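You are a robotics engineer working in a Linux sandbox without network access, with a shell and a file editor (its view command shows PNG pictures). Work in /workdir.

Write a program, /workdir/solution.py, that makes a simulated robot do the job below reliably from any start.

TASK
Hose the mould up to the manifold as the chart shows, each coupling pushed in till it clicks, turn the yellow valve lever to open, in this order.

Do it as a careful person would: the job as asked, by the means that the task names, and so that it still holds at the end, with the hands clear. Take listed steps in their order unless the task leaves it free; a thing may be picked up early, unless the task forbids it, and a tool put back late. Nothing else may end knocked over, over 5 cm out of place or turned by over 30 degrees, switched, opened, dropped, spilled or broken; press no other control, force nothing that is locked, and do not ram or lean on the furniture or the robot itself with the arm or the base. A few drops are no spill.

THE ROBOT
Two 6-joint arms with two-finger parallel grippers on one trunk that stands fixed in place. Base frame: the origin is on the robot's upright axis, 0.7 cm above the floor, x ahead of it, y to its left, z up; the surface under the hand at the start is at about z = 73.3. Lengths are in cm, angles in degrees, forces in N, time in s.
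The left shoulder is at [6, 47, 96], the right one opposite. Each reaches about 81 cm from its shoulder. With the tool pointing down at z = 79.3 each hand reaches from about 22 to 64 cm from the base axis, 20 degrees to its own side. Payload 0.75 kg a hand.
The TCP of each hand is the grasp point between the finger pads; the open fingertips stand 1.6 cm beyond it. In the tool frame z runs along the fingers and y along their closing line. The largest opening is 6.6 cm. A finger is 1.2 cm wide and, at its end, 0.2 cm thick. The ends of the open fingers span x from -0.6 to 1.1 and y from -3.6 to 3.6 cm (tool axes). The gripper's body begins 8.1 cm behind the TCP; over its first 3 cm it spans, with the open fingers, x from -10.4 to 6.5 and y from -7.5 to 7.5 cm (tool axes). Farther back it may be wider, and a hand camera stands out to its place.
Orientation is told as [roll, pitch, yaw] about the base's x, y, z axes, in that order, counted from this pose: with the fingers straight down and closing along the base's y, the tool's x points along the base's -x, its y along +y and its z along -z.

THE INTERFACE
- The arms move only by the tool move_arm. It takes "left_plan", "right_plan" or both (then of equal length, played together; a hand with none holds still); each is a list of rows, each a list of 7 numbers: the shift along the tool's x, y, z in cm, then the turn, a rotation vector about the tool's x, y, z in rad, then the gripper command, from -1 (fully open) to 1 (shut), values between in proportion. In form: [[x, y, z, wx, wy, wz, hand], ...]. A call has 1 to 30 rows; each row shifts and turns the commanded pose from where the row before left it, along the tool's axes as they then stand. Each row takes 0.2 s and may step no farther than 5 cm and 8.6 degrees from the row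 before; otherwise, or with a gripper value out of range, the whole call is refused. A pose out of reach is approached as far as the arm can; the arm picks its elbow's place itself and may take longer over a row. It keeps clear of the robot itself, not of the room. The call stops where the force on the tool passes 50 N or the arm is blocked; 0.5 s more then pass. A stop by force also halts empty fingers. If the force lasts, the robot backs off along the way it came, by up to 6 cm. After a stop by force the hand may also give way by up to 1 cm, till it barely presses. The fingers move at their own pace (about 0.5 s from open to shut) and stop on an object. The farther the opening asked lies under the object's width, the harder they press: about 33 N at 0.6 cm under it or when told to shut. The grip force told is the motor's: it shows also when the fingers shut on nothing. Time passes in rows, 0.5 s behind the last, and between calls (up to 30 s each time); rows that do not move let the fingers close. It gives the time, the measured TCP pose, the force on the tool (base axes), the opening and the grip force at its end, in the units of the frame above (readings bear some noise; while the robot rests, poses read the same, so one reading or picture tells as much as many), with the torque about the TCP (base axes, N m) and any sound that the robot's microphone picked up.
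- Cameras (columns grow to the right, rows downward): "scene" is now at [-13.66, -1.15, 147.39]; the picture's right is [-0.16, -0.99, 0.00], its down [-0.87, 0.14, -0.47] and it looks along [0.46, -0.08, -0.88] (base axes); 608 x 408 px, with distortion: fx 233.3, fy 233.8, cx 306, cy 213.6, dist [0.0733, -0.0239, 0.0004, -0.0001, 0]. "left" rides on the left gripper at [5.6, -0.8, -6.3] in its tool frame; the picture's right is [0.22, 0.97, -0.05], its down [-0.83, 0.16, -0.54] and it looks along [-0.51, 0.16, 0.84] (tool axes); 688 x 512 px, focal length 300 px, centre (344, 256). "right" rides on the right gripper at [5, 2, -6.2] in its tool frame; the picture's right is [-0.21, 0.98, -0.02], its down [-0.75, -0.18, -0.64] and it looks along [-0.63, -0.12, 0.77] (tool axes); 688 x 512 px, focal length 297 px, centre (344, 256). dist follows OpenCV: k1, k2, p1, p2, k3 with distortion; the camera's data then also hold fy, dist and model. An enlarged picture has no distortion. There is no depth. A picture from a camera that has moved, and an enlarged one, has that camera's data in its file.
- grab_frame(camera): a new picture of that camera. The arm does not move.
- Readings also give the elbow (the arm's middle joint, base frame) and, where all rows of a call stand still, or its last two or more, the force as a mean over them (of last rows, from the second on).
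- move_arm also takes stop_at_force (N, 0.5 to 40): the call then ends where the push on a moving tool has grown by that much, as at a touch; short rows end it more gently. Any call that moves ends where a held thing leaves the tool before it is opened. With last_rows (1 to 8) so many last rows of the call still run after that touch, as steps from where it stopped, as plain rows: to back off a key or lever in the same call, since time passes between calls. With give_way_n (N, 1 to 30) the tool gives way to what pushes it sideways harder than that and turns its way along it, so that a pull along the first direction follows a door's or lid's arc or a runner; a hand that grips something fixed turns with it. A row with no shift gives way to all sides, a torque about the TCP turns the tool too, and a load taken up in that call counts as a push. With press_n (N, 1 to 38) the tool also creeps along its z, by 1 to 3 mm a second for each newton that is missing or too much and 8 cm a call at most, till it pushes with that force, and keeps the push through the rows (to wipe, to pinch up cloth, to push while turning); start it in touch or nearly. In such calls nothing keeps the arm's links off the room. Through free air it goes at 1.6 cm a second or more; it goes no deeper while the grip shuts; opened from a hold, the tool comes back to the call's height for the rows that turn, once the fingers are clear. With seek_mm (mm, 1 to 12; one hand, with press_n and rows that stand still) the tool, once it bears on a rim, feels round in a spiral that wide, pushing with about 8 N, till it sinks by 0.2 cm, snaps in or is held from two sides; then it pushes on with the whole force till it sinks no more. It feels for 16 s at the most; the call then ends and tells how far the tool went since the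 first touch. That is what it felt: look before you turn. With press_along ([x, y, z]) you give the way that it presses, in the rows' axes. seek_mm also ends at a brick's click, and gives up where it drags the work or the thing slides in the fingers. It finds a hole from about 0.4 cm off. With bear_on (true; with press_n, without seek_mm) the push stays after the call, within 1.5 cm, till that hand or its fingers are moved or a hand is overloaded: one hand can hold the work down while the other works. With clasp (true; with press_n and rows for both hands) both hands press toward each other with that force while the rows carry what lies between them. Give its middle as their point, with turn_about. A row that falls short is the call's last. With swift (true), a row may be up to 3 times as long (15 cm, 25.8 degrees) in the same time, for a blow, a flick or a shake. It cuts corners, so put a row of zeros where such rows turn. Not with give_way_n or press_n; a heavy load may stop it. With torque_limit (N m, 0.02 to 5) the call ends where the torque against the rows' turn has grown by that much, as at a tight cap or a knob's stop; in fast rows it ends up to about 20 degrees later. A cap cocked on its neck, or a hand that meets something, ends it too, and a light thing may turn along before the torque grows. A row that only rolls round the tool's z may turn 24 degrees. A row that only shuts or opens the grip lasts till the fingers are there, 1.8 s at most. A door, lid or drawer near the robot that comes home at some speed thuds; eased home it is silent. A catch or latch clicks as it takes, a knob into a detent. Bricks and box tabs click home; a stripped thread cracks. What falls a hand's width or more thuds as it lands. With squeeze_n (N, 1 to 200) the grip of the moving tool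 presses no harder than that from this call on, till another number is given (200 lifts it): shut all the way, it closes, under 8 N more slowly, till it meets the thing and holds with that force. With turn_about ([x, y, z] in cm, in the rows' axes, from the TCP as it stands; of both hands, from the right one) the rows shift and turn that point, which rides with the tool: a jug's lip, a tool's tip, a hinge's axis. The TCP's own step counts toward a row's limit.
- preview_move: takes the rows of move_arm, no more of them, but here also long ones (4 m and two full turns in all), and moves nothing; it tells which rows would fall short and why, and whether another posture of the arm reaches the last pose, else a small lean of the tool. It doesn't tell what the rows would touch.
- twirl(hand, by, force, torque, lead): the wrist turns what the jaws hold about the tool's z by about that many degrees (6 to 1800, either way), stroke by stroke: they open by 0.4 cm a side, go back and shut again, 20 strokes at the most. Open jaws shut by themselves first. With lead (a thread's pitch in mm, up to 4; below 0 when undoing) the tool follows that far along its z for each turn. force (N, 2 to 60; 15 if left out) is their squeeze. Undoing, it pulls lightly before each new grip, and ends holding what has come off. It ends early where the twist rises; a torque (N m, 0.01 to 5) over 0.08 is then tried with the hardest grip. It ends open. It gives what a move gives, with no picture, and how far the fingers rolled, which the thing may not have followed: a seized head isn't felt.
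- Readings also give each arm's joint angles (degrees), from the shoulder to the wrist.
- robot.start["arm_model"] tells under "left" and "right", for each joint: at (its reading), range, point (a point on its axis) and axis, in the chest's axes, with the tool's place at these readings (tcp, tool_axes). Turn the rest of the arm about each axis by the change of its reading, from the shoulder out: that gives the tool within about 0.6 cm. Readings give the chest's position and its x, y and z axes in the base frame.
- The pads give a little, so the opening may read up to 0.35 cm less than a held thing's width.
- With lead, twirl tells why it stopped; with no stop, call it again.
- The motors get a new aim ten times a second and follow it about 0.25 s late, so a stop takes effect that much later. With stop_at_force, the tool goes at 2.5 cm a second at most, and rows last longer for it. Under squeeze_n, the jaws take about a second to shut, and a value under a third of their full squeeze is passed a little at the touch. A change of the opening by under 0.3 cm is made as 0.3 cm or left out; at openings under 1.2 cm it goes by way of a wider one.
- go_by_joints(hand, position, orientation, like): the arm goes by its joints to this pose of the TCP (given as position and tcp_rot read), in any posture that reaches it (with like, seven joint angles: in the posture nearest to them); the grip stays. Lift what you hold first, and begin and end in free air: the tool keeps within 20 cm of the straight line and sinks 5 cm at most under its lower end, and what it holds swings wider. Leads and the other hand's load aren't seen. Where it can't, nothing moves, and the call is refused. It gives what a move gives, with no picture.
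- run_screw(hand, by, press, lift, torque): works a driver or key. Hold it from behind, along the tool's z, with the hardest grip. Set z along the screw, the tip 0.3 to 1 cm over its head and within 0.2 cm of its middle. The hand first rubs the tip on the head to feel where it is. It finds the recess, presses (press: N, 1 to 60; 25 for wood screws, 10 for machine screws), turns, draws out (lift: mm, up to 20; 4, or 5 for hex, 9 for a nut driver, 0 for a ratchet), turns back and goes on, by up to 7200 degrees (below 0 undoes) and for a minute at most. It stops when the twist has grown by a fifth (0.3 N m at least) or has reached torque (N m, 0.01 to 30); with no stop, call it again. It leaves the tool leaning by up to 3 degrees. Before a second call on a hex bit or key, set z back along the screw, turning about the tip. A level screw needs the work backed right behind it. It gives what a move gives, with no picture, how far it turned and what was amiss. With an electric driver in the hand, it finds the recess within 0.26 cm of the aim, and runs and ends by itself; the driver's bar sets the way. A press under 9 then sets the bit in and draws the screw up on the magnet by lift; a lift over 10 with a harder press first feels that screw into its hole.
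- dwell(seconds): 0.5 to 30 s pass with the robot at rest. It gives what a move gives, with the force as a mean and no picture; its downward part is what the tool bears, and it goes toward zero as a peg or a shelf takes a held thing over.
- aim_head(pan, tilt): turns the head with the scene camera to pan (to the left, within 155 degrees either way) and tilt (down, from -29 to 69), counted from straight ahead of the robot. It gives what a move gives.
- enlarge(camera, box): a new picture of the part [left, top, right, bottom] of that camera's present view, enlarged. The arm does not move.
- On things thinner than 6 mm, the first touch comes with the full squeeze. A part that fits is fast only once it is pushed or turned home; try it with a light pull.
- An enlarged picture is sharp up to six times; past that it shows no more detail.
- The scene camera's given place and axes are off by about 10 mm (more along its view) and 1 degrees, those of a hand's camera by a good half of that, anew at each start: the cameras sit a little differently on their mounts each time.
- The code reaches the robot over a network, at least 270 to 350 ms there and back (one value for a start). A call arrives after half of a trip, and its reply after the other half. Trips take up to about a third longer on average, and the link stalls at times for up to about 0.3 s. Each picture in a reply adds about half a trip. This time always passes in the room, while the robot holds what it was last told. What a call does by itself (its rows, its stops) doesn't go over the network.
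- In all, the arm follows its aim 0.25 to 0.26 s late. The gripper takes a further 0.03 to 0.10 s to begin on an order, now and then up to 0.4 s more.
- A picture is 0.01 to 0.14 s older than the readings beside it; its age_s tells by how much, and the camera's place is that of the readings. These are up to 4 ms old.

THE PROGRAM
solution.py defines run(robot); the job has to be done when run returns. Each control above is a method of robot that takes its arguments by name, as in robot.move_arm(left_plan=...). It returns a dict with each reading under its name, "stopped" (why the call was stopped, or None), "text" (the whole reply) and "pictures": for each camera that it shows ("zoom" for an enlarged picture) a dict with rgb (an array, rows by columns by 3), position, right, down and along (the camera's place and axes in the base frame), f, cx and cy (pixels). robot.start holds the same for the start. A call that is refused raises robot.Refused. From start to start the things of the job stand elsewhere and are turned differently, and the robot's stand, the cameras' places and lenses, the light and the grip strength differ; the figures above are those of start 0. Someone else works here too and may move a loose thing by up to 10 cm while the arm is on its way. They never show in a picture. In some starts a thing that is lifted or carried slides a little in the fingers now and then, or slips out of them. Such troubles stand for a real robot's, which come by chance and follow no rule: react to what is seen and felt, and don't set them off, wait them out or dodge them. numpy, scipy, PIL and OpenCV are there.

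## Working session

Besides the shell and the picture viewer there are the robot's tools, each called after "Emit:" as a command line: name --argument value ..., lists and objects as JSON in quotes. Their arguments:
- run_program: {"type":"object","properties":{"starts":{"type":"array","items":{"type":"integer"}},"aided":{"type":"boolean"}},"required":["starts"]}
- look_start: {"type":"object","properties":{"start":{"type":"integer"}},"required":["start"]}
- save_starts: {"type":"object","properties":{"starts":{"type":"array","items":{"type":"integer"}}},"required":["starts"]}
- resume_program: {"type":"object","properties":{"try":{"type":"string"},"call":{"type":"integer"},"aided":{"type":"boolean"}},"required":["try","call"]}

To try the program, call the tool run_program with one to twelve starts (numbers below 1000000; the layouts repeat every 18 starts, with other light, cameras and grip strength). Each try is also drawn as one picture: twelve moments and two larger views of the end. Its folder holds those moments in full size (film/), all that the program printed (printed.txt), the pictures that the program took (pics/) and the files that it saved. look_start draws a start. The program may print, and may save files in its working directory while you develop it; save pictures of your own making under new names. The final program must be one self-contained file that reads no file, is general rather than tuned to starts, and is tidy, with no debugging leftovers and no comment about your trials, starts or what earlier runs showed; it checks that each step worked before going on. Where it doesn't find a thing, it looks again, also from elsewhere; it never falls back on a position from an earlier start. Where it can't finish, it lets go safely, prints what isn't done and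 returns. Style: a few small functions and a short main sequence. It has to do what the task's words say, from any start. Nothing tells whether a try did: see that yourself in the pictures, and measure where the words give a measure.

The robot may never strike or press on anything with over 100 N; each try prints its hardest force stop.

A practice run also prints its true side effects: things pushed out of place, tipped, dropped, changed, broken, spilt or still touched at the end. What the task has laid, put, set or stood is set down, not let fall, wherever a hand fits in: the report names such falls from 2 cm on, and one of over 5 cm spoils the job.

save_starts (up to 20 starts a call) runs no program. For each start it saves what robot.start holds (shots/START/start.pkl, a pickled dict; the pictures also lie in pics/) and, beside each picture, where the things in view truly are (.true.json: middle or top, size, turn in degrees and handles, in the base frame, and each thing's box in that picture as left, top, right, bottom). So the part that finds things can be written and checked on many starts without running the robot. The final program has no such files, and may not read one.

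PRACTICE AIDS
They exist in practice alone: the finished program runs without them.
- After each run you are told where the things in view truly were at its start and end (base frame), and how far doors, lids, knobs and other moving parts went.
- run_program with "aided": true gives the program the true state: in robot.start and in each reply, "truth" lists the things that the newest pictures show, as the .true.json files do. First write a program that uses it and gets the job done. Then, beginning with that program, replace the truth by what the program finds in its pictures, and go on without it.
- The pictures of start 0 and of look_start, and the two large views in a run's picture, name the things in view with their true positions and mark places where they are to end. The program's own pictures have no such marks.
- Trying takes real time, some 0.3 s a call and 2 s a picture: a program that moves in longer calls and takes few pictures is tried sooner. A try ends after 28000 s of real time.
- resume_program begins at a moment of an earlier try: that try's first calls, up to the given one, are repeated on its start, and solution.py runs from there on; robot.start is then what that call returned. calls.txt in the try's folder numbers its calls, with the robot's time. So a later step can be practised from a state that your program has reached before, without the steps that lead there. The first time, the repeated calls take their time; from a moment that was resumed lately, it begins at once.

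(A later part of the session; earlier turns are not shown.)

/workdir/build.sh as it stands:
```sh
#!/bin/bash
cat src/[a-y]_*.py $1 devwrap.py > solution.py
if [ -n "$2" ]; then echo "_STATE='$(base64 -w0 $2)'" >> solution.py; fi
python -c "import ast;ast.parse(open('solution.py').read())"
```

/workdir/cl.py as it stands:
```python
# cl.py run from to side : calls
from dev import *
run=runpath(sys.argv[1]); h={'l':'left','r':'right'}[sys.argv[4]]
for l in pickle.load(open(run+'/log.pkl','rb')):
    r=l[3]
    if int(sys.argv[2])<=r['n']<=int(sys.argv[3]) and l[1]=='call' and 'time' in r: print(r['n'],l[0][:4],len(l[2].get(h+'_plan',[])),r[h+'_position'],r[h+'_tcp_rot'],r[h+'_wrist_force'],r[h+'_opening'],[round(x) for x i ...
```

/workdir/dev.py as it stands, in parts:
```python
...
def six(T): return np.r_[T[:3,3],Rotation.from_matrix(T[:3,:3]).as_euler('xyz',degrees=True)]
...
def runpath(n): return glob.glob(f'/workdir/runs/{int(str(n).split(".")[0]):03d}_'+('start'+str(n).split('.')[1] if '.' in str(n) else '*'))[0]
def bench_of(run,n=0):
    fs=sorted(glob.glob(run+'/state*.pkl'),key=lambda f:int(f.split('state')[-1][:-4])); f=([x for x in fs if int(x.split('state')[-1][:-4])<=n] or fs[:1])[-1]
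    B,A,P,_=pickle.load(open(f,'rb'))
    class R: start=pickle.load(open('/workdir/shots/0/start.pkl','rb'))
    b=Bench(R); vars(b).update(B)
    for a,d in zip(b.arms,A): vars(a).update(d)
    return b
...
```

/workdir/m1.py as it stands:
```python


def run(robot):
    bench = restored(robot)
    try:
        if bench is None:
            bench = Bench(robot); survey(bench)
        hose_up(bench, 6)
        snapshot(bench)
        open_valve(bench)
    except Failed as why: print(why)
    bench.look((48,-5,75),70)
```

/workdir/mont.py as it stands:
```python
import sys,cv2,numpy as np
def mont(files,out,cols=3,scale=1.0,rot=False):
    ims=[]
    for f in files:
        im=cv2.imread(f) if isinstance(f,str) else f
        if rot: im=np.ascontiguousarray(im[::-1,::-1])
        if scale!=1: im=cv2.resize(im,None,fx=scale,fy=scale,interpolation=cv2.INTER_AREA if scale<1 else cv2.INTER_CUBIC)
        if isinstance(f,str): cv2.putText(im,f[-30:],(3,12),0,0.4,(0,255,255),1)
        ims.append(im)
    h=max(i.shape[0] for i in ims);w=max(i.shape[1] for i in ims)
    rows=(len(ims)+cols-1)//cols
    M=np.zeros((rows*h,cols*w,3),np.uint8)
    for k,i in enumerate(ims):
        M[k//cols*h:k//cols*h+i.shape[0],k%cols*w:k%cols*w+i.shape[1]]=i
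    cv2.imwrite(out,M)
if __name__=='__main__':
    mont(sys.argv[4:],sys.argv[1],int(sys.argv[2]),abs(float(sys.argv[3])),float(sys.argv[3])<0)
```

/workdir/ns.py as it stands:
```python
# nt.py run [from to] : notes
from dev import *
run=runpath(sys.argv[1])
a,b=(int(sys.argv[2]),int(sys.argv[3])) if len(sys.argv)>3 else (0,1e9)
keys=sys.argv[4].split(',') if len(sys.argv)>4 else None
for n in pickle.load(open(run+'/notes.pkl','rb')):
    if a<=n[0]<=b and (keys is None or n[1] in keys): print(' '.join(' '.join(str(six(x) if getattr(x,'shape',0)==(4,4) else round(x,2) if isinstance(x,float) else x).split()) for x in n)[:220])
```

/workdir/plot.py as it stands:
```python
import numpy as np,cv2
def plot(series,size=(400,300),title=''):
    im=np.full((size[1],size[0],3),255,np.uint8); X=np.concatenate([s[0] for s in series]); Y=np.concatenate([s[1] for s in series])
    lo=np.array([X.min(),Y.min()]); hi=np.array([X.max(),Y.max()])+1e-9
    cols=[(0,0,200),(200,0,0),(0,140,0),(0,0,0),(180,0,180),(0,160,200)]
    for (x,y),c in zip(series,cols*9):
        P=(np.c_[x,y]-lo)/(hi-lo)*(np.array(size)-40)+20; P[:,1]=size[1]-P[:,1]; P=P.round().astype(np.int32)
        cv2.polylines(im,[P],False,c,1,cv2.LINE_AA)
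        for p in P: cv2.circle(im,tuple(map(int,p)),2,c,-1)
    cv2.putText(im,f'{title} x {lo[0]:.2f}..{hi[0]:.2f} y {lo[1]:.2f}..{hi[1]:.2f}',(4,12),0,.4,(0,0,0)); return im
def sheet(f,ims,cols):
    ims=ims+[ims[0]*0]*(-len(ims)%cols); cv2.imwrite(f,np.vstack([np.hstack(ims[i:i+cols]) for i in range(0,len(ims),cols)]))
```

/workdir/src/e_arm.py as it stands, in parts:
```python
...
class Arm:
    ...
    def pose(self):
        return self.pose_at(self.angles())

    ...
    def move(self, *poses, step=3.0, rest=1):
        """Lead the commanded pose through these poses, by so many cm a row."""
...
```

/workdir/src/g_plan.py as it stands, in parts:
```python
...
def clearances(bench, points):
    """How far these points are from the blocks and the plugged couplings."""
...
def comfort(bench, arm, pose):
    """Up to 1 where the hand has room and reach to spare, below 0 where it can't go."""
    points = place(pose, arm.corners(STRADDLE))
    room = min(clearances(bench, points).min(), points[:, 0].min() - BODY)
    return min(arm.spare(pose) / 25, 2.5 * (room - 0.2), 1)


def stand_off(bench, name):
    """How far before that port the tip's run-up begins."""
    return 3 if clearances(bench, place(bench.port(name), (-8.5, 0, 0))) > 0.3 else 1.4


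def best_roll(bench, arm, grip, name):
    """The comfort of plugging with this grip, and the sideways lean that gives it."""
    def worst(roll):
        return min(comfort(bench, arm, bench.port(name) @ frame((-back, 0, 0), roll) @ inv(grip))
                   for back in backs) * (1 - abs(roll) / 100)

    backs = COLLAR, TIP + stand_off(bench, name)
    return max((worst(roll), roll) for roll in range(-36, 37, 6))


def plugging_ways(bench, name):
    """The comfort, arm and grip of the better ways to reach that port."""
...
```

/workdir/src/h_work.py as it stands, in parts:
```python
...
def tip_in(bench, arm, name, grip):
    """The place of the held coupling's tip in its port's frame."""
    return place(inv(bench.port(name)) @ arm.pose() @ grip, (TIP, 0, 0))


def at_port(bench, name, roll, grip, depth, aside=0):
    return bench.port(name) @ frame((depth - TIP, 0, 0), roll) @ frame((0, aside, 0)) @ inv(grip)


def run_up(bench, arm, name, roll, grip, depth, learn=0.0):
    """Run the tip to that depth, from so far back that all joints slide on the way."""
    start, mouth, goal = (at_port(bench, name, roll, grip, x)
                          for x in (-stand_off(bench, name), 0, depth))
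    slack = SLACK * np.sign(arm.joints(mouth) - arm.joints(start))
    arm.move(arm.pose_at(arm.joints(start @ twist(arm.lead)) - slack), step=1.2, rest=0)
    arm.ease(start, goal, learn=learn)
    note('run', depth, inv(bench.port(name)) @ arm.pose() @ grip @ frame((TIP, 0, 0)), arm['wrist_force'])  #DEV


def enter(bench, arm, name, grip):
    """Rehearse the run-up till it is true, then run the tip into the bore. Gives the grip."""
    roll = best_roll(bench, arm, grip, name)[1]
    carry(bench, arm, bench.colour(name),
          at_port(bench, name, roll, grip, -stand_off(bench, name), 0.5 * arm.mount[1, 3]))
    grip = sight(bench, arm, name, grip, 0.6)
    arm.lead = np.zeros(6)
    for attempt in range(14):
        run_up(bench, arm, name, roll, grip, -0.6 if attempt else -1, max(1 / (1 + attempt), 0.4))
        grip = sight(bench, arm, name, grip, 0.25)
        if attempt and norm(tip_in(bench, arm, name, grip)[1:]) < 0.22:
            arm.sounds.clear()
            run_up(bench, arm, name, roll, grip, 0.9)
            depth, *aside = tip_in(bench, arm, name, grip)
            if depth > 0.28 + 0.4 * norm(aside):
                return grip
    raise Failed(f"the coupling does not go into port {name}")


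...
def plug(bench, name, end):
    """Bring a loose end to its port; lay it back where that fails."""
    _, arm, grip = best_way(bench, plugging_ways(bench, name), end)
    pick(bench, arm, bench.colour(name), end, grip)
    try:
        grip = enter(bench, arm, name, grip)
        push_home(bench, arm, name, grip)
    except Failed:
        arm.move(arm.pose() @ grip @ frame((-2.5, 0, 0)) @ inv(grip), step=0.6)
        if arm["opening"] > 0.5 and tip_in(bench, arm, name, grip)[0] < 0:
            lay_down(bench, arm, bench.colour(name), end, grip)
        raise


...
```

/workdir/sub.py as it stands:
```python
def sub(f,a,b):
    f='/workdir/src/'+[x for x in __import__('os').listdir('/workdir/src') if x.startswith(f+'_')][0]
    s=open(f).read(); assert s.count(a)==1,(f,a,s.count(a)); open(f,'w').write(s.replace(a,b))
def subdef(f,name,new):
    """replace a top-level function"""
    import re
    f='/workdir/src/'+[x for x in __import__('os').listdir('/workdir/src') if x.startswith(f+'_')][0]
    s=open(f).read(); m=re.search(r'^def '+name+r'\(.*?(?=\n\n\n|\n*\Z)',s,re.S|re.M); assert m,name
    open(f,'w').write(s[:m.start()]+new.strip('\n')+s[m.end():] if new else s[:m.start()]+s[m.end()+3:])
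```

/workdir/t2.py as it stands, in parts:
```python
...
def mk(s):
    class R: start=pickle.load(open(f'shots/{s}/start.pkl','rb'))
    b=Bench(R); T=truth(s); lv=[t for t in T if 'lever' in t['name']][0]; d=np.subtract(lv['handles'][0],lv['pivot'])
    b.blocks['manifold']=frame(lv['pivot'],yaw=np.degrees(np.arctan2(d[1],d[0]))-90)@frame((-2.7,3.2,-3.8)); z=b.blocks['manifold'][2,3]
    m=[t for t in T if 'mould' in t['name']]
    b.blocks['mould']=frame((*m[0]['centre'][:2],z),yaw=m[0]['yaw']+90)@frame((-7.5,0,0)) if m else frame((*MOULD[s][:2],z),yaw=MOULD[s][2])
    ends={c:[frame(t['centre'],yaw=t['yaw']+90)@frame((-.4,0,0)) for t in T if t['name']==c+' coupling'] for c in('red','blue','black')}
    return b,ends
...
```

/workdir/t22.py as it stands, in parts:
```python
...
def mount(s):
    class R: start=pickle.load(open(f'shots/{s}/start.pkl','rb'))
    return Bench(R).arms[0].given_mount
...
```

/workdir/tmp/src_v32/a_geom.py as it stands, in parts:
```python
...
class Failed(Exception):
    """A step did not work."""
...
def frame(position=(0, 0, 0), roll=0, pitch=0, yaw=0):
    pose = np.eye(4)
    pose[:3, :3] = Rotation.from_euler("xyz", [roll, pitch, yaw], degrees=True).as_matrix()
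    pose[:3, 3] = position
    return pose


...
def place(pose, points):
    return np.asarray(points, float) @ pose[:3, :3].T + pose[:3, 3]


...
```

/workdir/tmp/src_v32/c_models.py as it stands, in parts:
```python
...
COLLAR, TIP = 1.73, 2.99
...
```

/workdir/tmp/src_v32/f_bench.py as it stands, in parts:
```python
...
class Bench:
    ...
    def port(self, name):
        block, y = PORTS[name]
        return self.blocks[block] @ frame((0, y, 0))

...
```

```bash
cd /workdir; python ns.py 42 343 372 run,push,STOP,sight,route,pick,down,PLAN,FAILED; python cl.py 42 350 372 r; ls runs | tail -5; ls runs/042*/ | head -30
```

```text
347 PLAN blue 1 right 0.27 [-0.4 0. -0.85 0. 16. 0. ] (False, np.False_, np.False_, np.float64(30.036999520258348))
349 pick [ 32.83 -22.1 75.21 0.07 2.39 -68.13]
351 pick [ 32.82 -21.99 75.33 0.08 2.33 -67.95]
355 down [ 32.85 -22.01 75.39 0.07 1.94 -68.17] [-0.07 -0.04 0.16 -0. 0.01 -0. ] [0.4, 2.3, 4.1]
356 route [ 32.85 -22.1 89.2 ] [ 55.45 -11.06 89.2 ] [54.05 -0.02 89.2 ] 39.23
359 sight [-0.34 -0. -0.87 -0.49 40.11 -0.87] [ 54.06 -9.28 80.17 -0.08 0.3 -27.33] 96
361 run -1 [-0.38 -0.56 -0.49 29.65 0.13 -1.23] [-9.9, -13.1, 8.8]
362 sight [-0.36 0. -0.82 -0.66 40.72 -1.02] [ 54.11 -9.23 80.11 -0.04 0.25 -27.37] 38
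364 run -0.6 [-0.26 -0.25 -0.34 29.65 -0.03 -0.1 ] [-6.4, -8.9, 7.1]
365 sight [ 1.03 -0. -2.32 -0.26 54.9 -0.32] [ 54.05 -9.21 80.09 0.08 0.19 -27.42] 41
367 STOP ['stopped in row 4 (right hand): the force on the tool passed its limit at 58 N (the readings are from after the stop); the commanded pose is now the measured one']
368 STOP ['stopped in row 5 (right hand): the force on the tool passed its limit at 50 N (the readings are from after the stop); the commanded pose is now the measured one']
368 FAILED the right arm was stopped
350 move 8 [32.49, -20.94, 81.64] [0.8, -14.2, -68.6] [0.7, 1.2, 4.6] 4.97 [51, 23, 0, 110, -16, 55, 130] 
352 move 6 [33.12, -21.45, 79.01] [1.0, -14.1, -68.9] [1.0, 2.0, 5.0] 4.97 [50, 26, 0, 111, -17, 50, 130] 
354 move 1 [33.14, -21.53, 78.96] [0.8, -13.9, -68.9] [0.9, 1.9, 2.3] 3.27 [50, 26, 0, 111, -16, 50, 130] 
355 move 6 [33.19, -21.95, 76.52] [1.0, -14.0, -69.1] [0.4, 2.3, 4.1] 3.27 [50, 29, 0, 112, -18, 46, 132] 
356 move 1 [33.2, -21.96, 76.48] [1.1, -14.0, -69.0] [1.3, 4.6, 9.5] 1.65 [50, 29, 0, 112, -18, 46, 132] 
357 move 30 [54.18, 0.07, 83.33] [31.8, -13.3, -36.9] [-2.9, -3.2, 10.3] 1.67 [47, 54, 0, 53, -12, 40, 87] 
358 move 3 [54.06, -0.41, 80.54] [30.5, -13.4, -36.4] [0.8, 1.0, 3.5] 1.67 [46, 56, 0, 54, -12, 38, 87] 
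360 move 10 [53.49, -0.33, 82.1] [37.8, -34.2, -51.2] [-0.1, -0.7, 3.4] 1.67 [55, 58, 0, 55, -55, 47, 126] 
361 move 5 [54.4, -0.74, 80.75] [37.9, -33.8, -51.6] [-9.9, -13.1, 8.8] 1.67 [54, 60, 0, 54, -55, 46, 126] 
363 move 3 [54.25, -0.93, 80.79] [37.9, -34.9, -51.9] [9.7, 7.8, -6.0] 1.67 [54, 60, 0, 54, -56, 46, 127] 
364 move 6 [54.71, -0.54, 80.8] [38.4, -34.5, -51.0] [-6.4, -8.9, 7.1] 1.65 [54, 60, 0, 53, -56, 45, 126] 
366 move 6 [53.56, -0.87, 82.04] [47.0, -43.6, -68.0] [-7.2, -23.4, 8.9] 1.67 [58, 67, 0, 44, -66, 62, 136] 
367 move 6 [53.55, -0.97, 82.18] [46.6, -44.9, -68.3] [-3.1, -1.3, 4.7] 1.65 [58, 68, 0, 42, -66, 64, 135] stopped in row 4 (right hand): the force on the tool passed 
368 move 6 [53.42, -1.1, 82.39] [45.2, -46.7, -68.5] [-3.6, -1.1, 4.6] 1.65 [59, 69, 0, 38, -65, 67, 132] stopped in row 5 (right hand): the force on the tool passed 
369 move 1 [53.42, -1.09, 82.39] [45.7, -46.3, -69.0] [3.8, 10.6, 2.4] 3.86 [59, 69, 0, 39, -66, 67, 133] 
370 move 8 [51.27, -0.24, 84.89] [46.9, -45.2, -69.1] [13.0, 21.8, -7.0] 3.97 [61, 64, 0, 45, -66, 67, 135] 
371 move 6 [51.22, -0.48, 95.5] [46.6, -45.8, -69.1] [2.3, 3.0, -6.5] 3.97 [61, 55, 0, 41, -62, 73, 123] 
372 go_b 0 [27.13, -52.02, 107.7] [0.1, 0.6, 0.1] [6.0, -1.2, 4.2] 3.97 [-13, -26, 0, 112, 0, 95, -13] 
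039_start11
040_start17
040_start35
041_start35
042_start17
calls.txt
film
film.png
log.pkl
notes.pkl
notes.txt
pics
printed.txt
solution.py
state343.pkl
state372.pkl
state379.pkl
state410.pkl
state417.pkl
state424.pkl
state431.pkl
```

```bash
cd /workdir; rm -f tmp/m.png tmp/m1.png; cat pv.py; python pv.py 42 3 0.7 359 362 365; ls tmp/m*.png
```

```text
# pv.py run cols scale n n n ... : pictures by call number (hand views turned upright)
from dev import *
from plot import sheet
run=runpath(sys.argv[1]); V=views(run); s=float(sys.argv[3]); ims=[]
for n in map(int,sys.argv[4:]):
    n=max(k for k in V if k<=n); im=cv2.imread(V[n][1])
    if V[n][0]!='scene': im=im[::-1,::-1]
    im=cv2.resize((255*(im/255)**.8).astype(np.uint8),(int(688*s),int(688*s*im.shape[0]/im.shape[1])),interpolation=cv2.INTER_AREA if s<1 else cv2.INTER_CUBIC)
    cv2.putText(im,f'{n} {V[n][0]}',(3,14),0,.5,(0,255,255),1); ims.append(im)
h=max(i.shape[0] for i in ims); sheet('tmp/m.png',[np.pad(i,((0,h-i.shape[0]),(0,0),(0,0))) for i in ims],int(sys.argv[2]))
tmp/m.png
tmp/m2.png
tmp/m3.png
```

View /workdir/runs/042_start17/film.png

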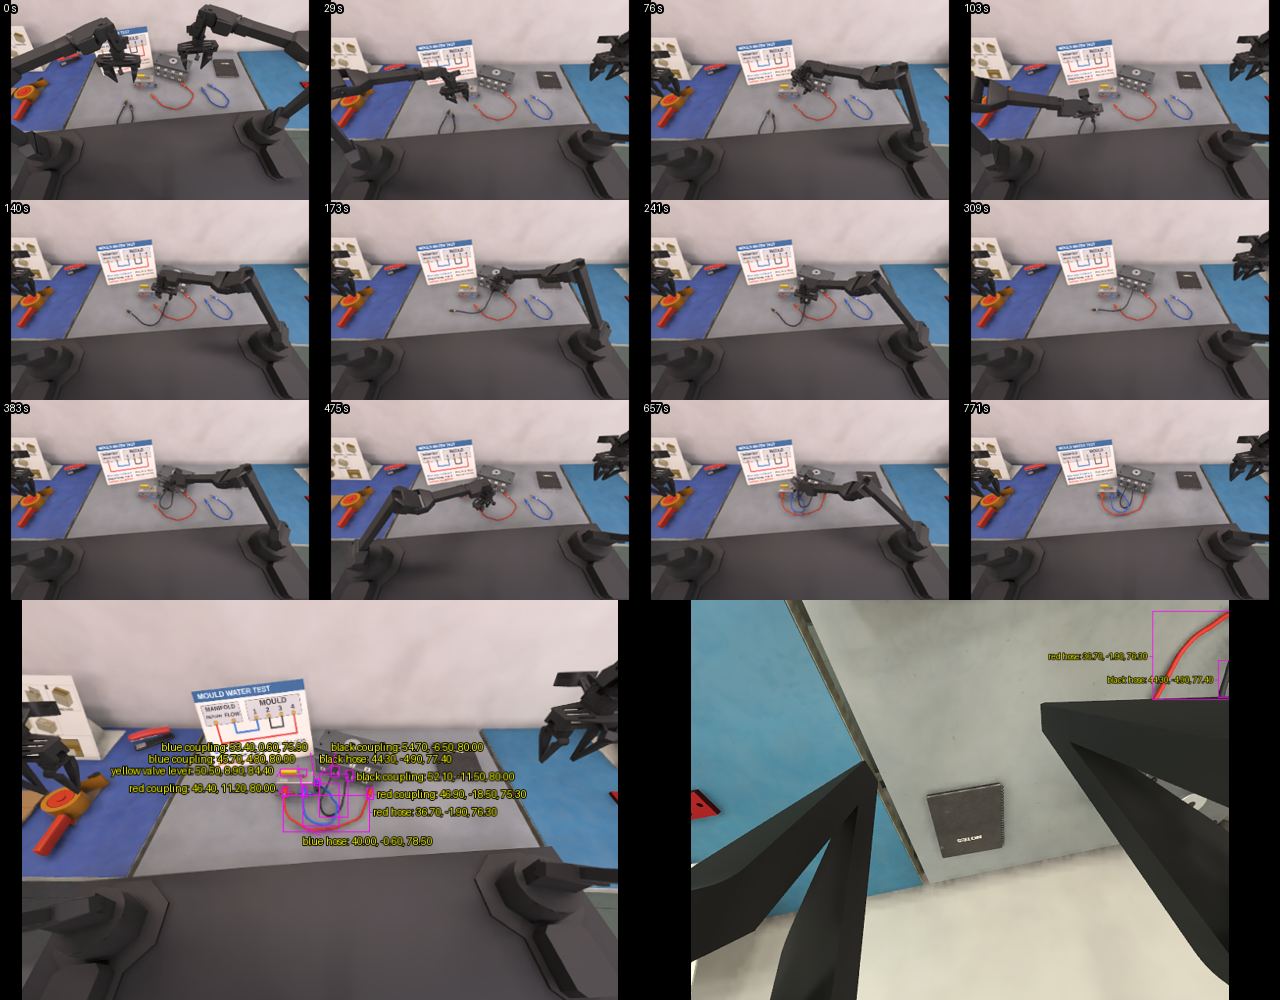

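View /workdir/tmp/m.png

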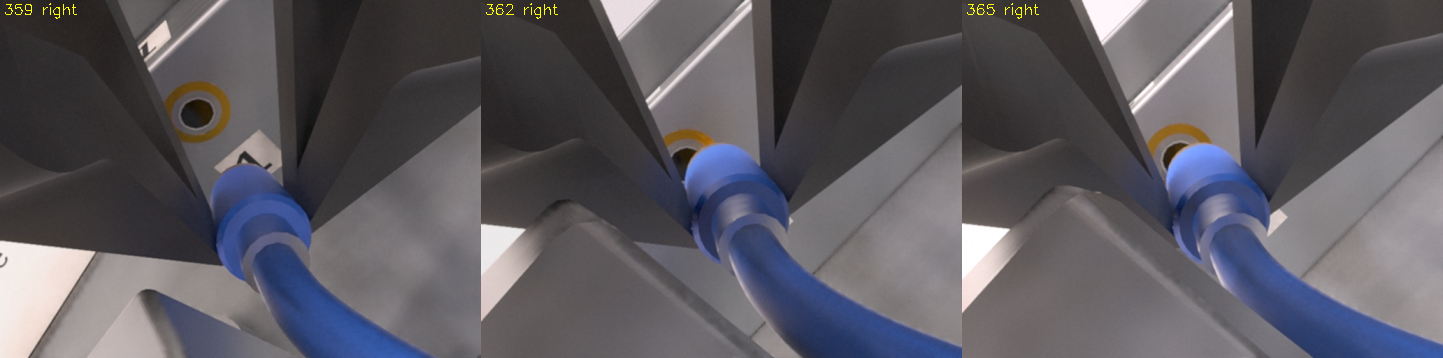

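```bash
cd /workdir; cat t10.py; cat t11.py; cat t2.py; cat dev.py
```

```text
from t2 import *
def span(b):
    A=place(inv(b.blocks['mould'])@b.port('RETURN'),EXIT); B=np.array([-3.93,-8.4,0]); C=np.array([-.5,12,0])
    return norm(A-C)+norm(B-C) if np.cross(C-B,A-C)[2]<0 else norm(A-B)
def gap(b):
    M=b.blocks['manifold']; P=np.r_[place(M,[(x,-6.3,2.2) for x in range(6)]+[(5.6,y,2.2) for y in range(-6,3)]),place(M@PIVOT,[(x,-.9,0) for x in (2,4,6,7.6)]+[(7.6,1,0),(7,3.5,0)]),place(M,[(x,-8.3,-5) for x in(1,3,5)])]
    L=place(inv(b.blocks['mould']),P); return min(norm(L-np.clip(L,*box),axis=1).min() for box in SOLIDS['mould'])
if __name__=='__main__':
  for s in(0,5,7,13): b,E=mk(s); print(s,round(span(b),1),round(gap(b),1))
  for s in(10,11,15,6,8,17):
    b,E=mk(s); M=b.blocks['mould']; sg=np.sign(heading(M)); print(s,round(heading(M)),round(span(b),1)); b.plugged={'2','3','RETURN','FLOW'}
    for c in((0,11.5),(7,9),(14,11.5)):
        out=[]
        for a in(8,14,20,28):
            C=frame((c[0],-sg*c[1],0)); b.blocks['mould']=N=M@C@frame(yaw=-sg*a)@inv(C)
            if sg>0: q=f'span {span(b):.1f}'
            else: q='c %.2f'%max(best_roll(b,b.arms[1],g,'1')[0] for g in GRIPS.values())
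            out.append(f'{a}: {q} sh {norm(place(N-M,(7.5,0,0))):.1f} gap {gap(b):.1f}')
        print('  ',c,' | '.join(out))
from t5 import *
sheet('tmp/m.png',[topview(*mk(s),str(s),[t for t in truth(s) if t['name'].endswith(' hose')]) for s in (10,11,15,6,8,17)],3)
for s in (10,11,15,6,8,17):
    b,E=mk(s); print(s,six(b.blocks['mould']),six(b.blocks['manifold']))
print([ (t['name'],{k:v for k,v in t.items() if k in('size','centre','yaw')}) for t in truth(11)])
from dev import *
import time
def truth(s):
    d=[]
    for f in glob.glob(f'shots/{s}/pics/*.true.json'):
        t=json.load(open(f)); d+=t if isinstance(t,list) else t.get('things',t)
    u={}
    for x in d: u[(x['name'],tuple(x['centre']))]=x
    return list(u.values())
MOULD={1:(53.4,-14.7,.6)}
for _s,(_x,_y,_a) in {4:(56.8,-22.1,13),6:(62.2,-11.6,71),7:(64.6,-20.8,38)}.items(): MOULD[_s]=(*(frame((_x,_y,0),yaw=_a)@frame((-7.5,0,0)))[:2,3],_a)
def mk(s):
    class R: start=pickle.load(open(f'shots/{s}/start.pkl','rb'))
    b=Bench(R); T=truth(s); lv=[t for t in T if 'lever' in t['name']][0]; d=np.subtract(lv['handles'][0],lv['pivot'])
    b.blocks['manifold']=frame(lv['pivot'],yaw=np.degrees(np.arctan2(d[1],d[0]))-90)@frame((-2.7,3.2,-3.8)); z=b.blocks['manifold'][2,3]
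    m=[t for t in T if 'mould' in t['name']]
    b.blocks['mould']=frame((*m[0]['centre'][:2],z),yaw=m[0]['yaw']+90)@frame((-7.5,0,0)) if m else frame((*MOULD[s][:2],z),yaw=MOULD[s][2])
    ends={c:[frame(t['centre'],yaw=t['yaw']+90)@frame((-.4,0,0)) for t in T if t['name']==c+' coupling'] for c in('red','blue','black')}
    return b,ends
if __name__=='__main__':
  for s in range(18):
    b,E=mk(s); out=[]
    for n in PORTS:
        b.plugged=set(PORTS)-{n}
        o=[max((*best_roll(b,a,frame(GRIP,pitch=t),n),t) for t in(10,16,22,28)) for a in b.arms]
        out.append(n[0]+':'+'/'.join(f'{e:.1f},{r},{t}' if e>0 else '-' for e,r,t in o))
    b.plugged=set()
    print(s,round(heading(b.blocks['mould'])),*out,'|',*[c[:3]+':'+','.join(''.join(a.side[0] for a in b.arms if max(comfort(b,a,e@inv(frame(GRIP,pitch=t))) for t in(10,16,22,28))>0) or '-' for e in E[c]) for c in E])
import glob,json,pickle,sys,os
for f in sorted(glob.glob('/workdir/src/[a-y]_*.py')): exec(compile(open(f).read(),f,'exec'))
from mont import mont
np.set_printoptions(precision=2,suppress=True,linewidth=200)
def loadpic(f):
    d=json.load(open(f[:-4]+'.json')); d['rgb']=cv2.imread(f)[...,::-1]; return d
def load(f): return View(loadpic(f))
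def six(T): return np.r_[T[:3,3],Rotation.from_matrix(T[:3,:3]).as_euler('xyz',degrees=True)]
def draw(v,items,s=1,crop=None):
    im=np.clip(v.rgb[...,::-1],0,255).astype(np.uint8); im=cv2.resize(im,None,fx=s,fy=s,interpolation=cv2.INTER_CUBIC); allp=[]
    for T,o,h in items:
        if callable(o): o=o(place(inv(T),v.pose[:3,3]))
        P=(v.project(place(T,o.points))+.5)*s-.5; allp.append(P)
        if h is None or len(h)!=len(P): h=np.ones(len(P),bool)
        for p,k in zip(P,h):
            if abs(p).max()<1e4: cv2.circle(im,tuple(int(x) for x in np.round(p*8)),8,(0,255,0) if k else (255,0,255),-1,cv2.LINE_AA,3)
    if crop:
        c=np.concatenate(allp).mean(0); im=cv2.getRectSubPix(im,crop,tuple(float(x) for x in np.clip(c.round(),0,np.array(im.shape[1::-1])-1)))
    return im
def logpics(run):
    L=[l for l in pickle.load(open(run+'/log.pkl','rb')) if l[1]=='pic']
    F=[f for f in sorted(glob.glob(run+'/pics/*.png')) if '/000_' not in f]
    assert len(L)==len(F)
    return [(f,l[0],l[3]) for f,l in zip(F,L)]
def read(l,h): return frame(l[h+'_position'],*l[h+'_tcp_rot'])
def note(*a):
    if VERB: print(*[six(x) if getattr(x,'shape',0)==(4,4) else x for x in a])
VERB=False
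def truths(c): return []
def runpath(n): return glob.glob(f'/workdir/runs/{int(str(n).split(".")[0]):03d}_'+('start'+str(n).split('.')[1] if '.' in str(n) else '*'))[0]
def bench_of(run,n=0):
    fs=sorted(glob.glob(run+'/state*.pkl'),key=lambda f:int(f.split('state')[-1][:-4])); f=([x for x in fs if int(x.split('state')[-1][:-4])<=n] or fs[:1])[-1]
    B,A,P,_=pickle.load(open(f,'rb'))
    class R: start=pickle.load(open('/workdir/shots/0/start.pkl','rb'))
    b=Bench(R); vars(b).update(B)
    for a,d in zip(b.arms,A): vars(a).update(d)
    return b
def views(run):
    """{call number: (camera, file, log entry)}"""
    L=[l for l in pickle.load(open(run+'/log.pkl','rb')) if l[1]=='pic']
    F=sorted((f for f in glob.glob(run+'/pics/*.png')),key=lambda f:int(os.path.basename(f).split('_')[0]))[-len(L):]
    return {l[3]['n']:(l[0],f,l[3]) for f,l in zip(F,L)}
def view_at(run,n,V=None):
    cam,f,r=(V or views(run))[n]; b=bench_of(run,n); v=load(f); a=None
    if cam=='scene': v.pose=b.head@b.head_fix
    else: a=b.arms[cam=='right']; a.reply=r; v.pose=a.pose()@a.mount; [v.hide(place(a.pose(),finger(a['opening'],s,(0,5)))) for s in(-1,1) if a['opening']>2 or s*a.mount[1,3]>a['opening']/2]
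    return v,b,a,r
```

```bash
cd /workdir; rm -f tmp/m.png; python t11.py; python t10.py 2>/dev/null
```

```text
10 [ 59.38 -22.95  79.4    0.     0.    50.  ] [48.58  4.1  79.4   0.    0.    2.12]
11 [ 54.01 -18.61  78.8    0.     0.    43.  ] [51.54 10.75 78.8   0.    0.    1.06]
15 [ 56.93 -16.06  78.6    0.     0.    58.  ] [49.91 13.84 78.6   0.    0.   -5.29]
6 [ 59.76 -18.69  79.5    0.     0.    71.  ] [49.1  8.8 79.5  0.   0.   0. ]
8 [ 55.5   -6.86  78.8    0.     0.   -55.  ] [49.96 11.58 78.8   0.    0.    6.34]
17 [ 54.68  -9.58  79.9    0.     0.   -28.  ] [47.67  7.88 79.9   0.    0.   -6.34]
[('black hose', {'centre': [30.3, 22.7, 73.9]}), ('black coupling', {'centre': [39.9, 18.4, 74.2], 'size': [1.8, 1.8, 5.2], 'yaw': -143.0}), ('black coupling', {'centre': [35.8, 12.9, 74.2], 'size': [1.8, 1.8, 5.2], 'yaw': -126.0}), ('red hose', {'centre': [29.0, 0.3, 73.8]}), ('red coupling', {'centre': [40.1, 3.8, 74.2], 'size': [1.8, 1.8, 5.2], 'yaw': -132.0}), ('red coupling', {'centre': [39.3, -9.5, 74.2], 'size': [1.8, 1.8, 5.2], 'yaw': -86.0}), ('blue hose', {'centre': [30.1, -21.9, 73.9]}), ('blue coupling', {'centre': [40.3, -22.3, 74.2], 'size': [1.8, 1.8, 5.2], 'yaw': -141.0}), ('blue coupling', {'centre': [36.8, -34.4, 74.2], 'size': [1.8, 1.8, 5.2], 'yaw': -130.0}), ('yellow valve lever', {'centre': [54.2, 12.1, 83.3]}), ('steel mould', {'centre': [59.5, -13.5, 78.6], 'size': [26.0, 15.0, 10.6], 'yaw': -47.0})]
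0 39.6 3.6
5 38.0 2.2
7 39.5 2.2
13 39.9 0.0
10 50 44.1
   (0, 11.5) 8: span 42.4 sh 1.9 gap 4.5 | 14: span 41.7 sh 3.3 gap 5.2 | 20: span 41.2 sh 4.8 gap 5.8 | 28: span 40.7 sh 6.6 gap 7.4
   (7, 9) 8: span 41.7 sh 1.3 gap 3.5 | 14: span 40.3 sh 2.2 gap 3.6 | 20: span 39.1 sh 3.1 gap 3.3 | 28: span 37.6 sh 4.4 gap 4.0
   (14, 11.5) 8: span 40.7 sh 1.8 gap 2.5 | 14: span 38.4 sh 3.2 gap 1.8 | 20: span 36.5 sh 4.6 gap 1.4 | 28: span 34.0 sh 6.4 gap 0.8
11 43 44.8
   (0, 11.5) 8: span 42.6 sh 1.9 gap 2.7 | 14: span 41.4 sh 3.3 gap 3.9 | 20: span 40.7 sh 4.8 gap 4.7 | 28: span 40.1 sh 6.6 gap 5.4
   (7, 9) 8: span 42.1 sh 1.3 gap 1.7 | 14: span 40.3 sh 2.2 gap 2.2 | 20: span 38.8 sh 3.1 gap 2.5 | 28: span 37.2 sh 4.4 gap 2.4
   (14, 11.5) 8: span 41.1 sh 1.8 gap 0.7 | 14: span 38.5 sh 3.2 gap 0.5 | 20: span 36.2 sh 4.6 gap 0.0 | 28: span 33.6 sh 6.4 gap 0.0
15 58 48.2
   (0, 11.5) 8: span 45.6 sh 1.9 gap 2.6 | 14: span 44.0 sh 3.3 gap 3.0 | 20: span 42.7 sh 4.8 gap 4.1 | 28: span 41.8 sh 6.6 gap 5.4
   (7, 9) 8: span 45.2 sh 1.3 gap 1.7 | 14: span 43.2 sh 2.2 gap 2.2 | 20: span 41.3 sh 3.1 gap 1.9 | 28: span 39.2 sh 4.4 gap 2.4
   (14, 11.5) 8: span 44.4 sh 1.8 gap 0.7 | 14: span 41.5 sh 3.2 gap 0.4 | 20: span 38.9 sh 4.6 gap 0.0 | 28: span 35.7 sh 6.4 gap 0.0
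6 71 48.1
   (0, 11.5) 8: span 45.3 sh 1.9 gap 0.6 | 14: span 43.4 sh 3.3 gap 1.3 | 20: span 41.9 sh 4.8 gap 1.3 | 28: span 40.5 sh 6.6 gap 3.0
   (7, 9) 8: span 45.1 sh 1.3 gap 0.0 | 14: span 42.8 sh 2.2 gap 0.2 | 20: span 40.8 sh 3.1 gap 0.3 | 28: span 38.3 sh 4.4 gap 0.0
   (14, 11.5) 8: span 44.3 sh 1.8 gap 0.0 | 14: span 41.4 sh 3.2 gap 0.0 | 20: span 38.6 sh 4.6 gap 0.0 | 28: span 35.0 sh 6.4 gap 0.0
8 -55 22.8
   (0, 11.5) 8: c -0.03 sh 1.9 gap 9.2 | 14: c -0.03 sh 3.3 gap 9.6 | 20: c -0.03 sh 4.8 gap 9.8 | 28: c -0.03 sh 6.6 gap 10.0
   (7, 9) 8: c -0.03 sh 1.3 gap 8.8 | 14: c 0.00 sh 2.2 gap 8.8 | 20: c 0.13 sh 3.1 gap 8.5 | 28: c 0.25 sh 4.4 gap 8.4
   (14, 11.5) 8: c -0.03 sh 1.8 gap 9.1 | 14: c 0.18 sh 3.2 gap 9.2 | 20: c 0.29 sh 4.6 gap 9.4 | 28: c 0.43 sh 6.4 gap 10.3
17 -28 26.8
   (0, 11.5) 8: c -0.02 sh 1.9 gap 4.2 | 14: c 0.16 sh 3.3 gap 4.2 | 20: c 0.30 sh 4.8 gap 4.2 | 28: c 0.30 sh 6.6 gap 4.2
   (7, 9) 8: c -0.07 sh 1.3 gap 4.3 | 14: c 0.41 sh 2.2 gap 4.6 | 20: c 0.48 sh 3.1 gap 5.0 | 28: c 0.53 sh 4.4 gap 5.0
   (14, 11.5) 8: c 0.37 sh 1.8 gap 5.0 | 14: c 0.49 sh 3.2 gap 6.0 | 20: c 0.56 sh 4.6 gap 7.0 | 28: c 0.64 sh 6.4 gap 8.1
```

View /workdir/tmp/m.png

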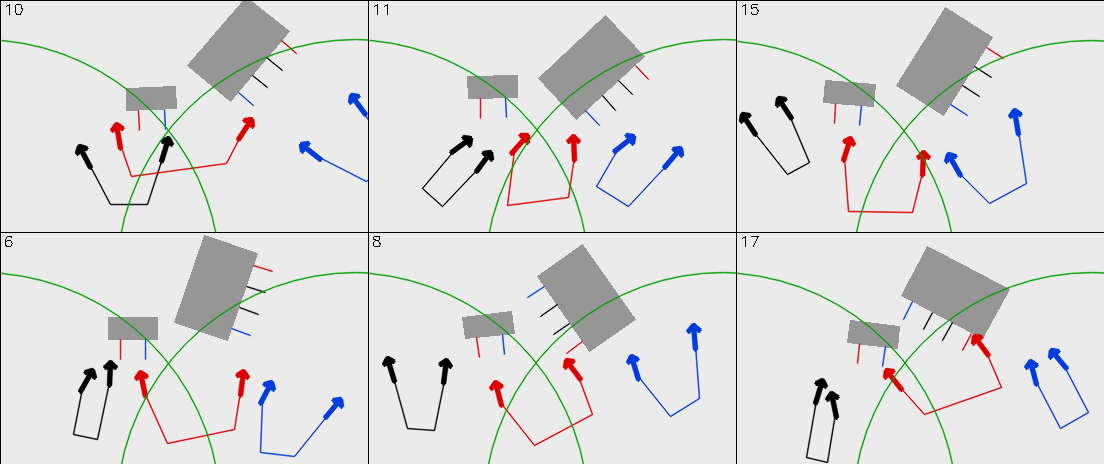

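```bash
cd /workdir; ls runs | tr '\n' ' '; for r in runs/*_start{6,8,10,11}; do echo $r $(wc -l < $r/calls.txt); tail -3 $r/printed.txt | cut -c1-150; done; grep -l "length" t*.py e*.py | tr '\n' ' '
```

```text
002_start1 003_start0 004_start0 005_start1 005_start2 005_start6 005_start8 006_start3 006_start4 006_start7 007_start3 008_start3 009_start3 010_start3 011_start3 012_start3 013_start3 014_start3 015_start0 015_start13 015_start2 015_start3 016_start0 016_start11 016_start13 016_start2 016_start4 016_start6 017_start11 018_start11 019_start6 020_start11 021_start1 021_start12 021_start4 021_start5 022_start11 023_start11 024_start11 025_start11 026_start11 027_start11 028_start0 028_start13 028_start14 028_start16 028_start7 028_start9 029_start9 030_start0 031_start13 031_start14 031_start16 031_start2 031_start3 031_start7 032_start22 032_start23 033_start11 034_start10 034_start11 035_start11 036_start11 037_start11 038_start11 039_start11 040_start17 040_start35 041_start35 042_start17 runs/005_start6 7
    b.pic('scene',box(s,m['centre'],20)); b.pic('scene',box(s,lv['pivot'],18))
                        ~^^^^^^^^^^
TypeError: 'NoneType' object is not subscriptable
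runs/016_start6 284
Port 4: no hand can bring the coupling to a free spot.
Port 4: no hand can bring the coupling to a free spot.
{'3', '2', '1', 'RETURN', 'FLOW'}
runs/019_start6 259
20 42.98 [11.2, 21.2, -4.8] 1.67 [array([47.4, 11.9, 79.6,  3. ]), array([  33. ,  -32. ,   80.1, -105. ])] 42.73
25 43.23 [11.5, 24.8, -5.2] 1.67 [array([47.4, 11.9, 79.6,  3. ]), array([  32.9,  -32.2,   80.1, -105. ])] 42.95
30 43.53 [13.2, 29.2, -2.5] 1.67 [array([47.4, 11.9, 79.6,  3. ]), array([  32.8,  -32.5,   80.2, -105. ])] 43.27
runs/005_start8 7
    b.pic('scene',box(s,m['centre'],20)); b.pic('scene',box(s,lv['pivot'],18))
                        ~^^^^^^^^^^
TypeError: 'NoneType' object is not subscriptable
runs/034_start10 416
Port 3: the coupling did not click in port 3.
Port 3: the coupling did not click in port 3.
no hose is in port 3, 2, 4
runs/016_start11 553
Port 3: no hand can bring the coupling to a free spot.
Port 3: no hand can bring the coupling to a free spot.
{'RETURN', '1'}
runs/017_start11 59
stopped in row 3 (right hand): the force on the tool passed its limit at 50 N (the readings are from after the stop); the commanded pose is now the me
45 [ -1.17  10.26  -1.88   0.19 -49.28   0.26] [-0.58  0.4   1.2 ]
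[]
runs/018_start11 66
76 [ -0.78  10.31  -1.01  -0.2  -23.88   0.23] [ 2.11  0.22 -1.8 ]
[([59.5, -13.5, 78.6], -47.0)]
seen [ 0.04 -0.05 -0.    0.02 -0.03  0.15] 0.9527027027027027
runs/020_start11 77
right 57 [-0.17 12.39 -0.31] [-8.65 -3.3   2.  ]
left 40 [15.04 13.87  2.3 ] [-15.39  25.17  -8.9 ]
seen [ 0.16  0.06 -0.    0.02 -0.03 -0.8 ] 0.9695945945945946
runs/022_start11 68
None stopped in row 4 (right hand): the force on the tool passed its limit at 50 N (the readings are from after the stop); the commanded pose is now t
seen [-0.28 -0.12 -0.    0.01  0.01  2.21] 0.12162162162162163
seen [ 0.04 -0.05 -0.    0.02 -0.03  0.11] 0.9493243243243243
runs/023_start11 61
  File "solution.py", line 615, in move
    raise Stopped(f"the {self.side} arm was stopped")
<run_path>.Stopped: the left arm was stopped
runs/024_start11 60
17 [49. -1. 25.] [-0.19  9.63 -1.14] -16.6 [46.24  0.91  9.2 ] 47 [38.5, 86.7, 37.5]
stopped in row 3 (right hand): the arm was blocked (hand on something outside); the commanded pose is now the measured one
seen [ 0.1  -0.16 -0.14 -0.09 -0.12  0.1 ]
runs/025_start11 63
29 73 [ 2.75 11.83  1.87] -27.2 [16.  1. 11.] 20 [-5.06 -3.9  -6.26]
stopped in row 3 (right hand): the arm was blocked (hand on something outside); the commanded pose is now the measured one
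seen [ 0.11 -0.17 -0.15 -0.1  -0.11  0.09]
runs/026_start11 66
runs/027_start11 53
91.1 [-0.37  9.68 -0.22] -12.2 [-0.  1. -2.] [-0.03  0.03  0.05] [39.3, 82.0, 45.7] stopped in row 5 (right hand): the force on the tool passed its li
seen [ 0.13 -0.21 -0.19 -0.13 -0.09  0.08]
runs/033_start11 62
224.2 [-0.14 11.68  0.12] [44.93  7.58  1.2 ]
255.0 [-0.14 11.68  0.12] [46.02  6.85  1.5 ]
seen [ 0.14 -0.2  -0.19 -0.13 -0.09  0.03]
runs/034_start11 369
Port 4: the right arm was stopped.
Port 4: the right arm was stopped.
no hose is in port 4
runs/035_start11 58
press {'bear_on': True} 111.5 [ 0.92 12.89 -1.28] [-2.5 -0.2 -0.7] stopped in row 16 (right hand): the arm was blocked (hand on something outside); th
dwell 113.3 [ 0.92 12.87 -1.28] [-6.  -1.  -0.3]  {}
off 117.3 [ 0.95 27.18  9.63] [-0.3  0.4  6.5]  {}
runs/036_start11 55
  File "solution.py", line 617, in move
    raise Stopped(f"the {self.side} arm was stopped")
<run_path>.Stopped: the right arm was stopped
runs/037_start11 90
34 r [-0.02 11.75  0.37] [39.  8. -2.] 40 0.0 
98 l [12.15 13.64  1.67] [1. 0. 2.] 2 0.0 : the held thing left the tool; 
42 r [-0.09 11.73  0.3 ] [7. 0. 0.] 7 0.0 
runs/038_start11 87
[ 6.3 11.8  2.9] [-1 -1 -2] 3  [13 59 56] | [ 3.3 15.9  4.8] [0 1 6] 6  [24  9 16]
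[ 6.3 11.8  2.9] [ 0 -6  0] 6  [17 62 66] | [ 4.  20.1  7.2] [6 0 4] 7  [35 12 18]
seen [ 0.25 -0.02 -0.18 -0.13 -0.11 -0.77]
runs/039_start11 74
  File "solution.py", line 617, in move
    raise Stopped(f"the {self.side} arm was stopped")
<run_path>.Stopped: the left arm was stopped
```

```bash
cd /workdir; cp -r src tmp/src_v42; cat > tmp/ed.py <<'EOF'
from sub import *
subdef('g','stand_off','''
def lane(bench, name):
    """The length and the skew of the run-up to that port which leaves room for the hose."""
    def room(choice):
        length, skew = choice
        stub = [(-length - back, 0, 0) for back in (5.2, 6.2, 7.2)]
        return min(clearances(bench, place(bench.port(name) @ frame(yaw=skew), stub)).min(), 0.8)

    return max(product((3, 1.4), (0, 8, -8)), key=room)
''')
subdef('g','best_roll','''
def best_roll(bench, arm, grip, name):
    """The comfort of plugging with this grip, and the sideways lean that gives it."""
    def worst(roll):
        return min(comfort(bench, arm, mouth @ frame((-back, 0, 0), roll) @ inv(grip))
                   for back in (COLLAR, TIP + length)) * (1 - abs(roll) / 100)

    length, skew = lane(bench, name)
    mouth = bench.port(name) @ frame(yaw=skew)
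    return max((worst(roll), roll) for roll in range(-36, 37, 6))
''')
EOF
PYTHONPATH=. python tmp/ed.py; cat > t27.py <<'EOF'
from t2 import *
for s in range(18):
    b,E=mk(s); out=[]
    for n in ['3','2','RETURN','FLOW','1','4']:
        if lane(b,n)!=(3,0): out.append((n,lane(b,n)))
        b.plugged.add(n)
    print(s,out,end='; ')
b=bench_of(runpath(42),343); print(); print(six(b.blocks['manifold']),six(b.blocks['mould']),place(inv(b.port('1'))@b.blocks['manifold'],[(5.5,-6.2,0),(0,-6.2,0)]))
b=bench_of(runpath('40.35'),343); print(six(b.blocks['manifold']),six(b.blocks['mould']),place(inv(b.port('1'))@b.blocks['manifold'],[(5.5,-6.2,0),(0,-6.2,0)]))
for l,k in product((3,1.4),(0,8,-8)): print(l,k,clearances(b,place(b.port('1')@frame(yaw=k),[(-l-x,0,0) for x in (3,4,5.2,6.2,7.2)])))
EOF
python t27.py
```

```text
0 []; 1 []; 2 []; 3 []; 4 []; 5 []; 6 []; 7 []; 8 [('1', (3, -8))]; 9 []; 10 []; 11 []; 12 []; 13 []; 14 []; 15 []; 16 []; 17 [('1', (1.4, 8))]; 
[46.74  8.21 80.2  -0.14  0.06 -5.39] [ 54.05  -9.26  80.13  -0.08   0.31 -27.3 ] [[ -7.09   0.07   0.05]
 [-12.19  -1.98   0.02]]
[46.73  8.15 80.08  0.    0.   -5.41] [ 53.98  -9.36  80.03  -0.1    0.12 -27.49] [[ -7.09   0.11   0.06]
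 [-12.19  -1.96   0.04]]
3 0 [1.1  0.14 0.   0.   0.  ]
3 8 [1.49 1.06 0.77 0.53 0.29]
3 -8 [1.34 0.47 0.   0.   0.  ]
1.4 0 [2.69 1.69 0.5  0.   0.  ]
1.4 8 [2.83 1.94 1.17 0.92 0.68]
1.4 -8 [2.78 1.86 0.82 0.   0.  ]
```

```bash
cd /workdir; cat > tmp/ed.py <<'EOF'
from sub import *
subdef('h','at_port','''
def at_port(bench, name, roll, grip, depth, aside=0):
    """The hand's pose with the tip at that depth in its lane; aside, it swerves even more."""
    skew = lane(bench, name)[1] * (3 if aside else 1)
    return (bench.port(name) @ frame(yaw=skew) @ frame((depth - TIP, 0, 0), roll)
            @ frame((0, aside, 0)) @ inv(grip))
''')
sub('h','for x in (-stand_off(bench, name), 0, depth))','for x in (-lane(bench, name)[0], 0, depth))')
sub('h','grip, -stand_off(bench, name), 0.5 * arm.mount[1, 3]))','grip, -lane(bench, name)[0], 0.5 * arm.mount[1, 3]))')
sub('h','''    for attempt in range(14):
''','''    for attempt in range(14):
        if comfort(bench, arm, at_port(bench, name, roll, grip, 0)) < -0.2:
            raise Failed("the coupling has slid in the fingers")
''')
sub('h','''        arm.move(arm.pose() @ grip @ frame((-2.5, 0, 0)) @ inv(grip), step=0.6)
''','''        back = max(0, tip_in(bench, arm, name, grip)[0] + 1.4)
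        with suppress(Stopped):
            arm.move(arm.pose() @ grip @ frame((-back, 0, 0)) @ inv(grip), step=0.6)
''')
EOF
PYTHONPATH=. python tmp/ed.py; ./build.sh m1.py runs/040_start17/state343.pkl
```

```text
(no output)
```

Emit:
resume_program --try "040_start17" --call 343 --aided true

```text
start 17: the program ran to its end; ended at 834 s after 120 calls; force stops 5, the hardest at 64 N; side effects: none; picture: runs/043_start17/film.png
truly, at the start (base frame, cm): black hose middle [24.6, 20.9, 75.0]; black coupling middle [36.3, 21.1, 75.3], turned -108.0 degrees; black coupling middle [33.0, 17.6, 75.3], turned -78.0 degrees; red hose middle [34.1, -14.1, 74.9]; red coupling middle [39.3, 2.7, 75.3], turned -53.0 degrees; red coupling middle [47.8, -19.2, 75.3], turned -54.0 degrees; blue hose middle [33.1, -40.1, 75.0]; blue coupling middle [41.1, -32.3, 75.3], turned -76.0 degrees; blue coupling middle [44.4, -38.5, 75.3], turned -51.0 degrees; yellow valve lever middle [50.5, 8.9, 84.4], turned to 0.0 degrees (shut 0.0, open 90.0); steel mould middle [61.3, -13.1, 79.7], turned -118.0 degrees
truly, at the end (base frame, cm): black hose middle [44.6, -4.4, 77.4]; black coupling middle [54.7, -6.6, 79.9], turned -117.0 degrees; black coupling middle [52.1, -11.5, 80.0], turned -117.0 degrees; red hose middle [36.7, -1.9, 76.3]; red coupling middle [46.4, 11.2, 80.0], turned -96.0 degrees; red coupling middle [46.9, -18.5, 75.3], turned -115.0 degrees; blue hose middle [41.6, 0.4, 78.1]; blue coupling middle [45.7, 4.8, 80.0], turned -95.0 degrees; blue coupling middle [56.7, -1.4, 80.0], turned -112.0 degrees; yellow valve lever middle [50.5, 8.9, 84.4], turned to 0.5 degrees (shut 0.0, open 90.0)
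truly, parts that move: yellow valve lever turns from 0 (shut) to 90 (open) degrees: 0 at the start, 0 to 0.5 on the way, 0.5 at the end
Port 1: the coupling did not click in port 1.
Port 1: the left arm was stopped.
Port 1: the left arm was stopped.
Port 1: the left arm was stopped.
Port 1: the left arm was stopped.
Port 1: the left arm was stopped.
no hose is in port 1, 4
```

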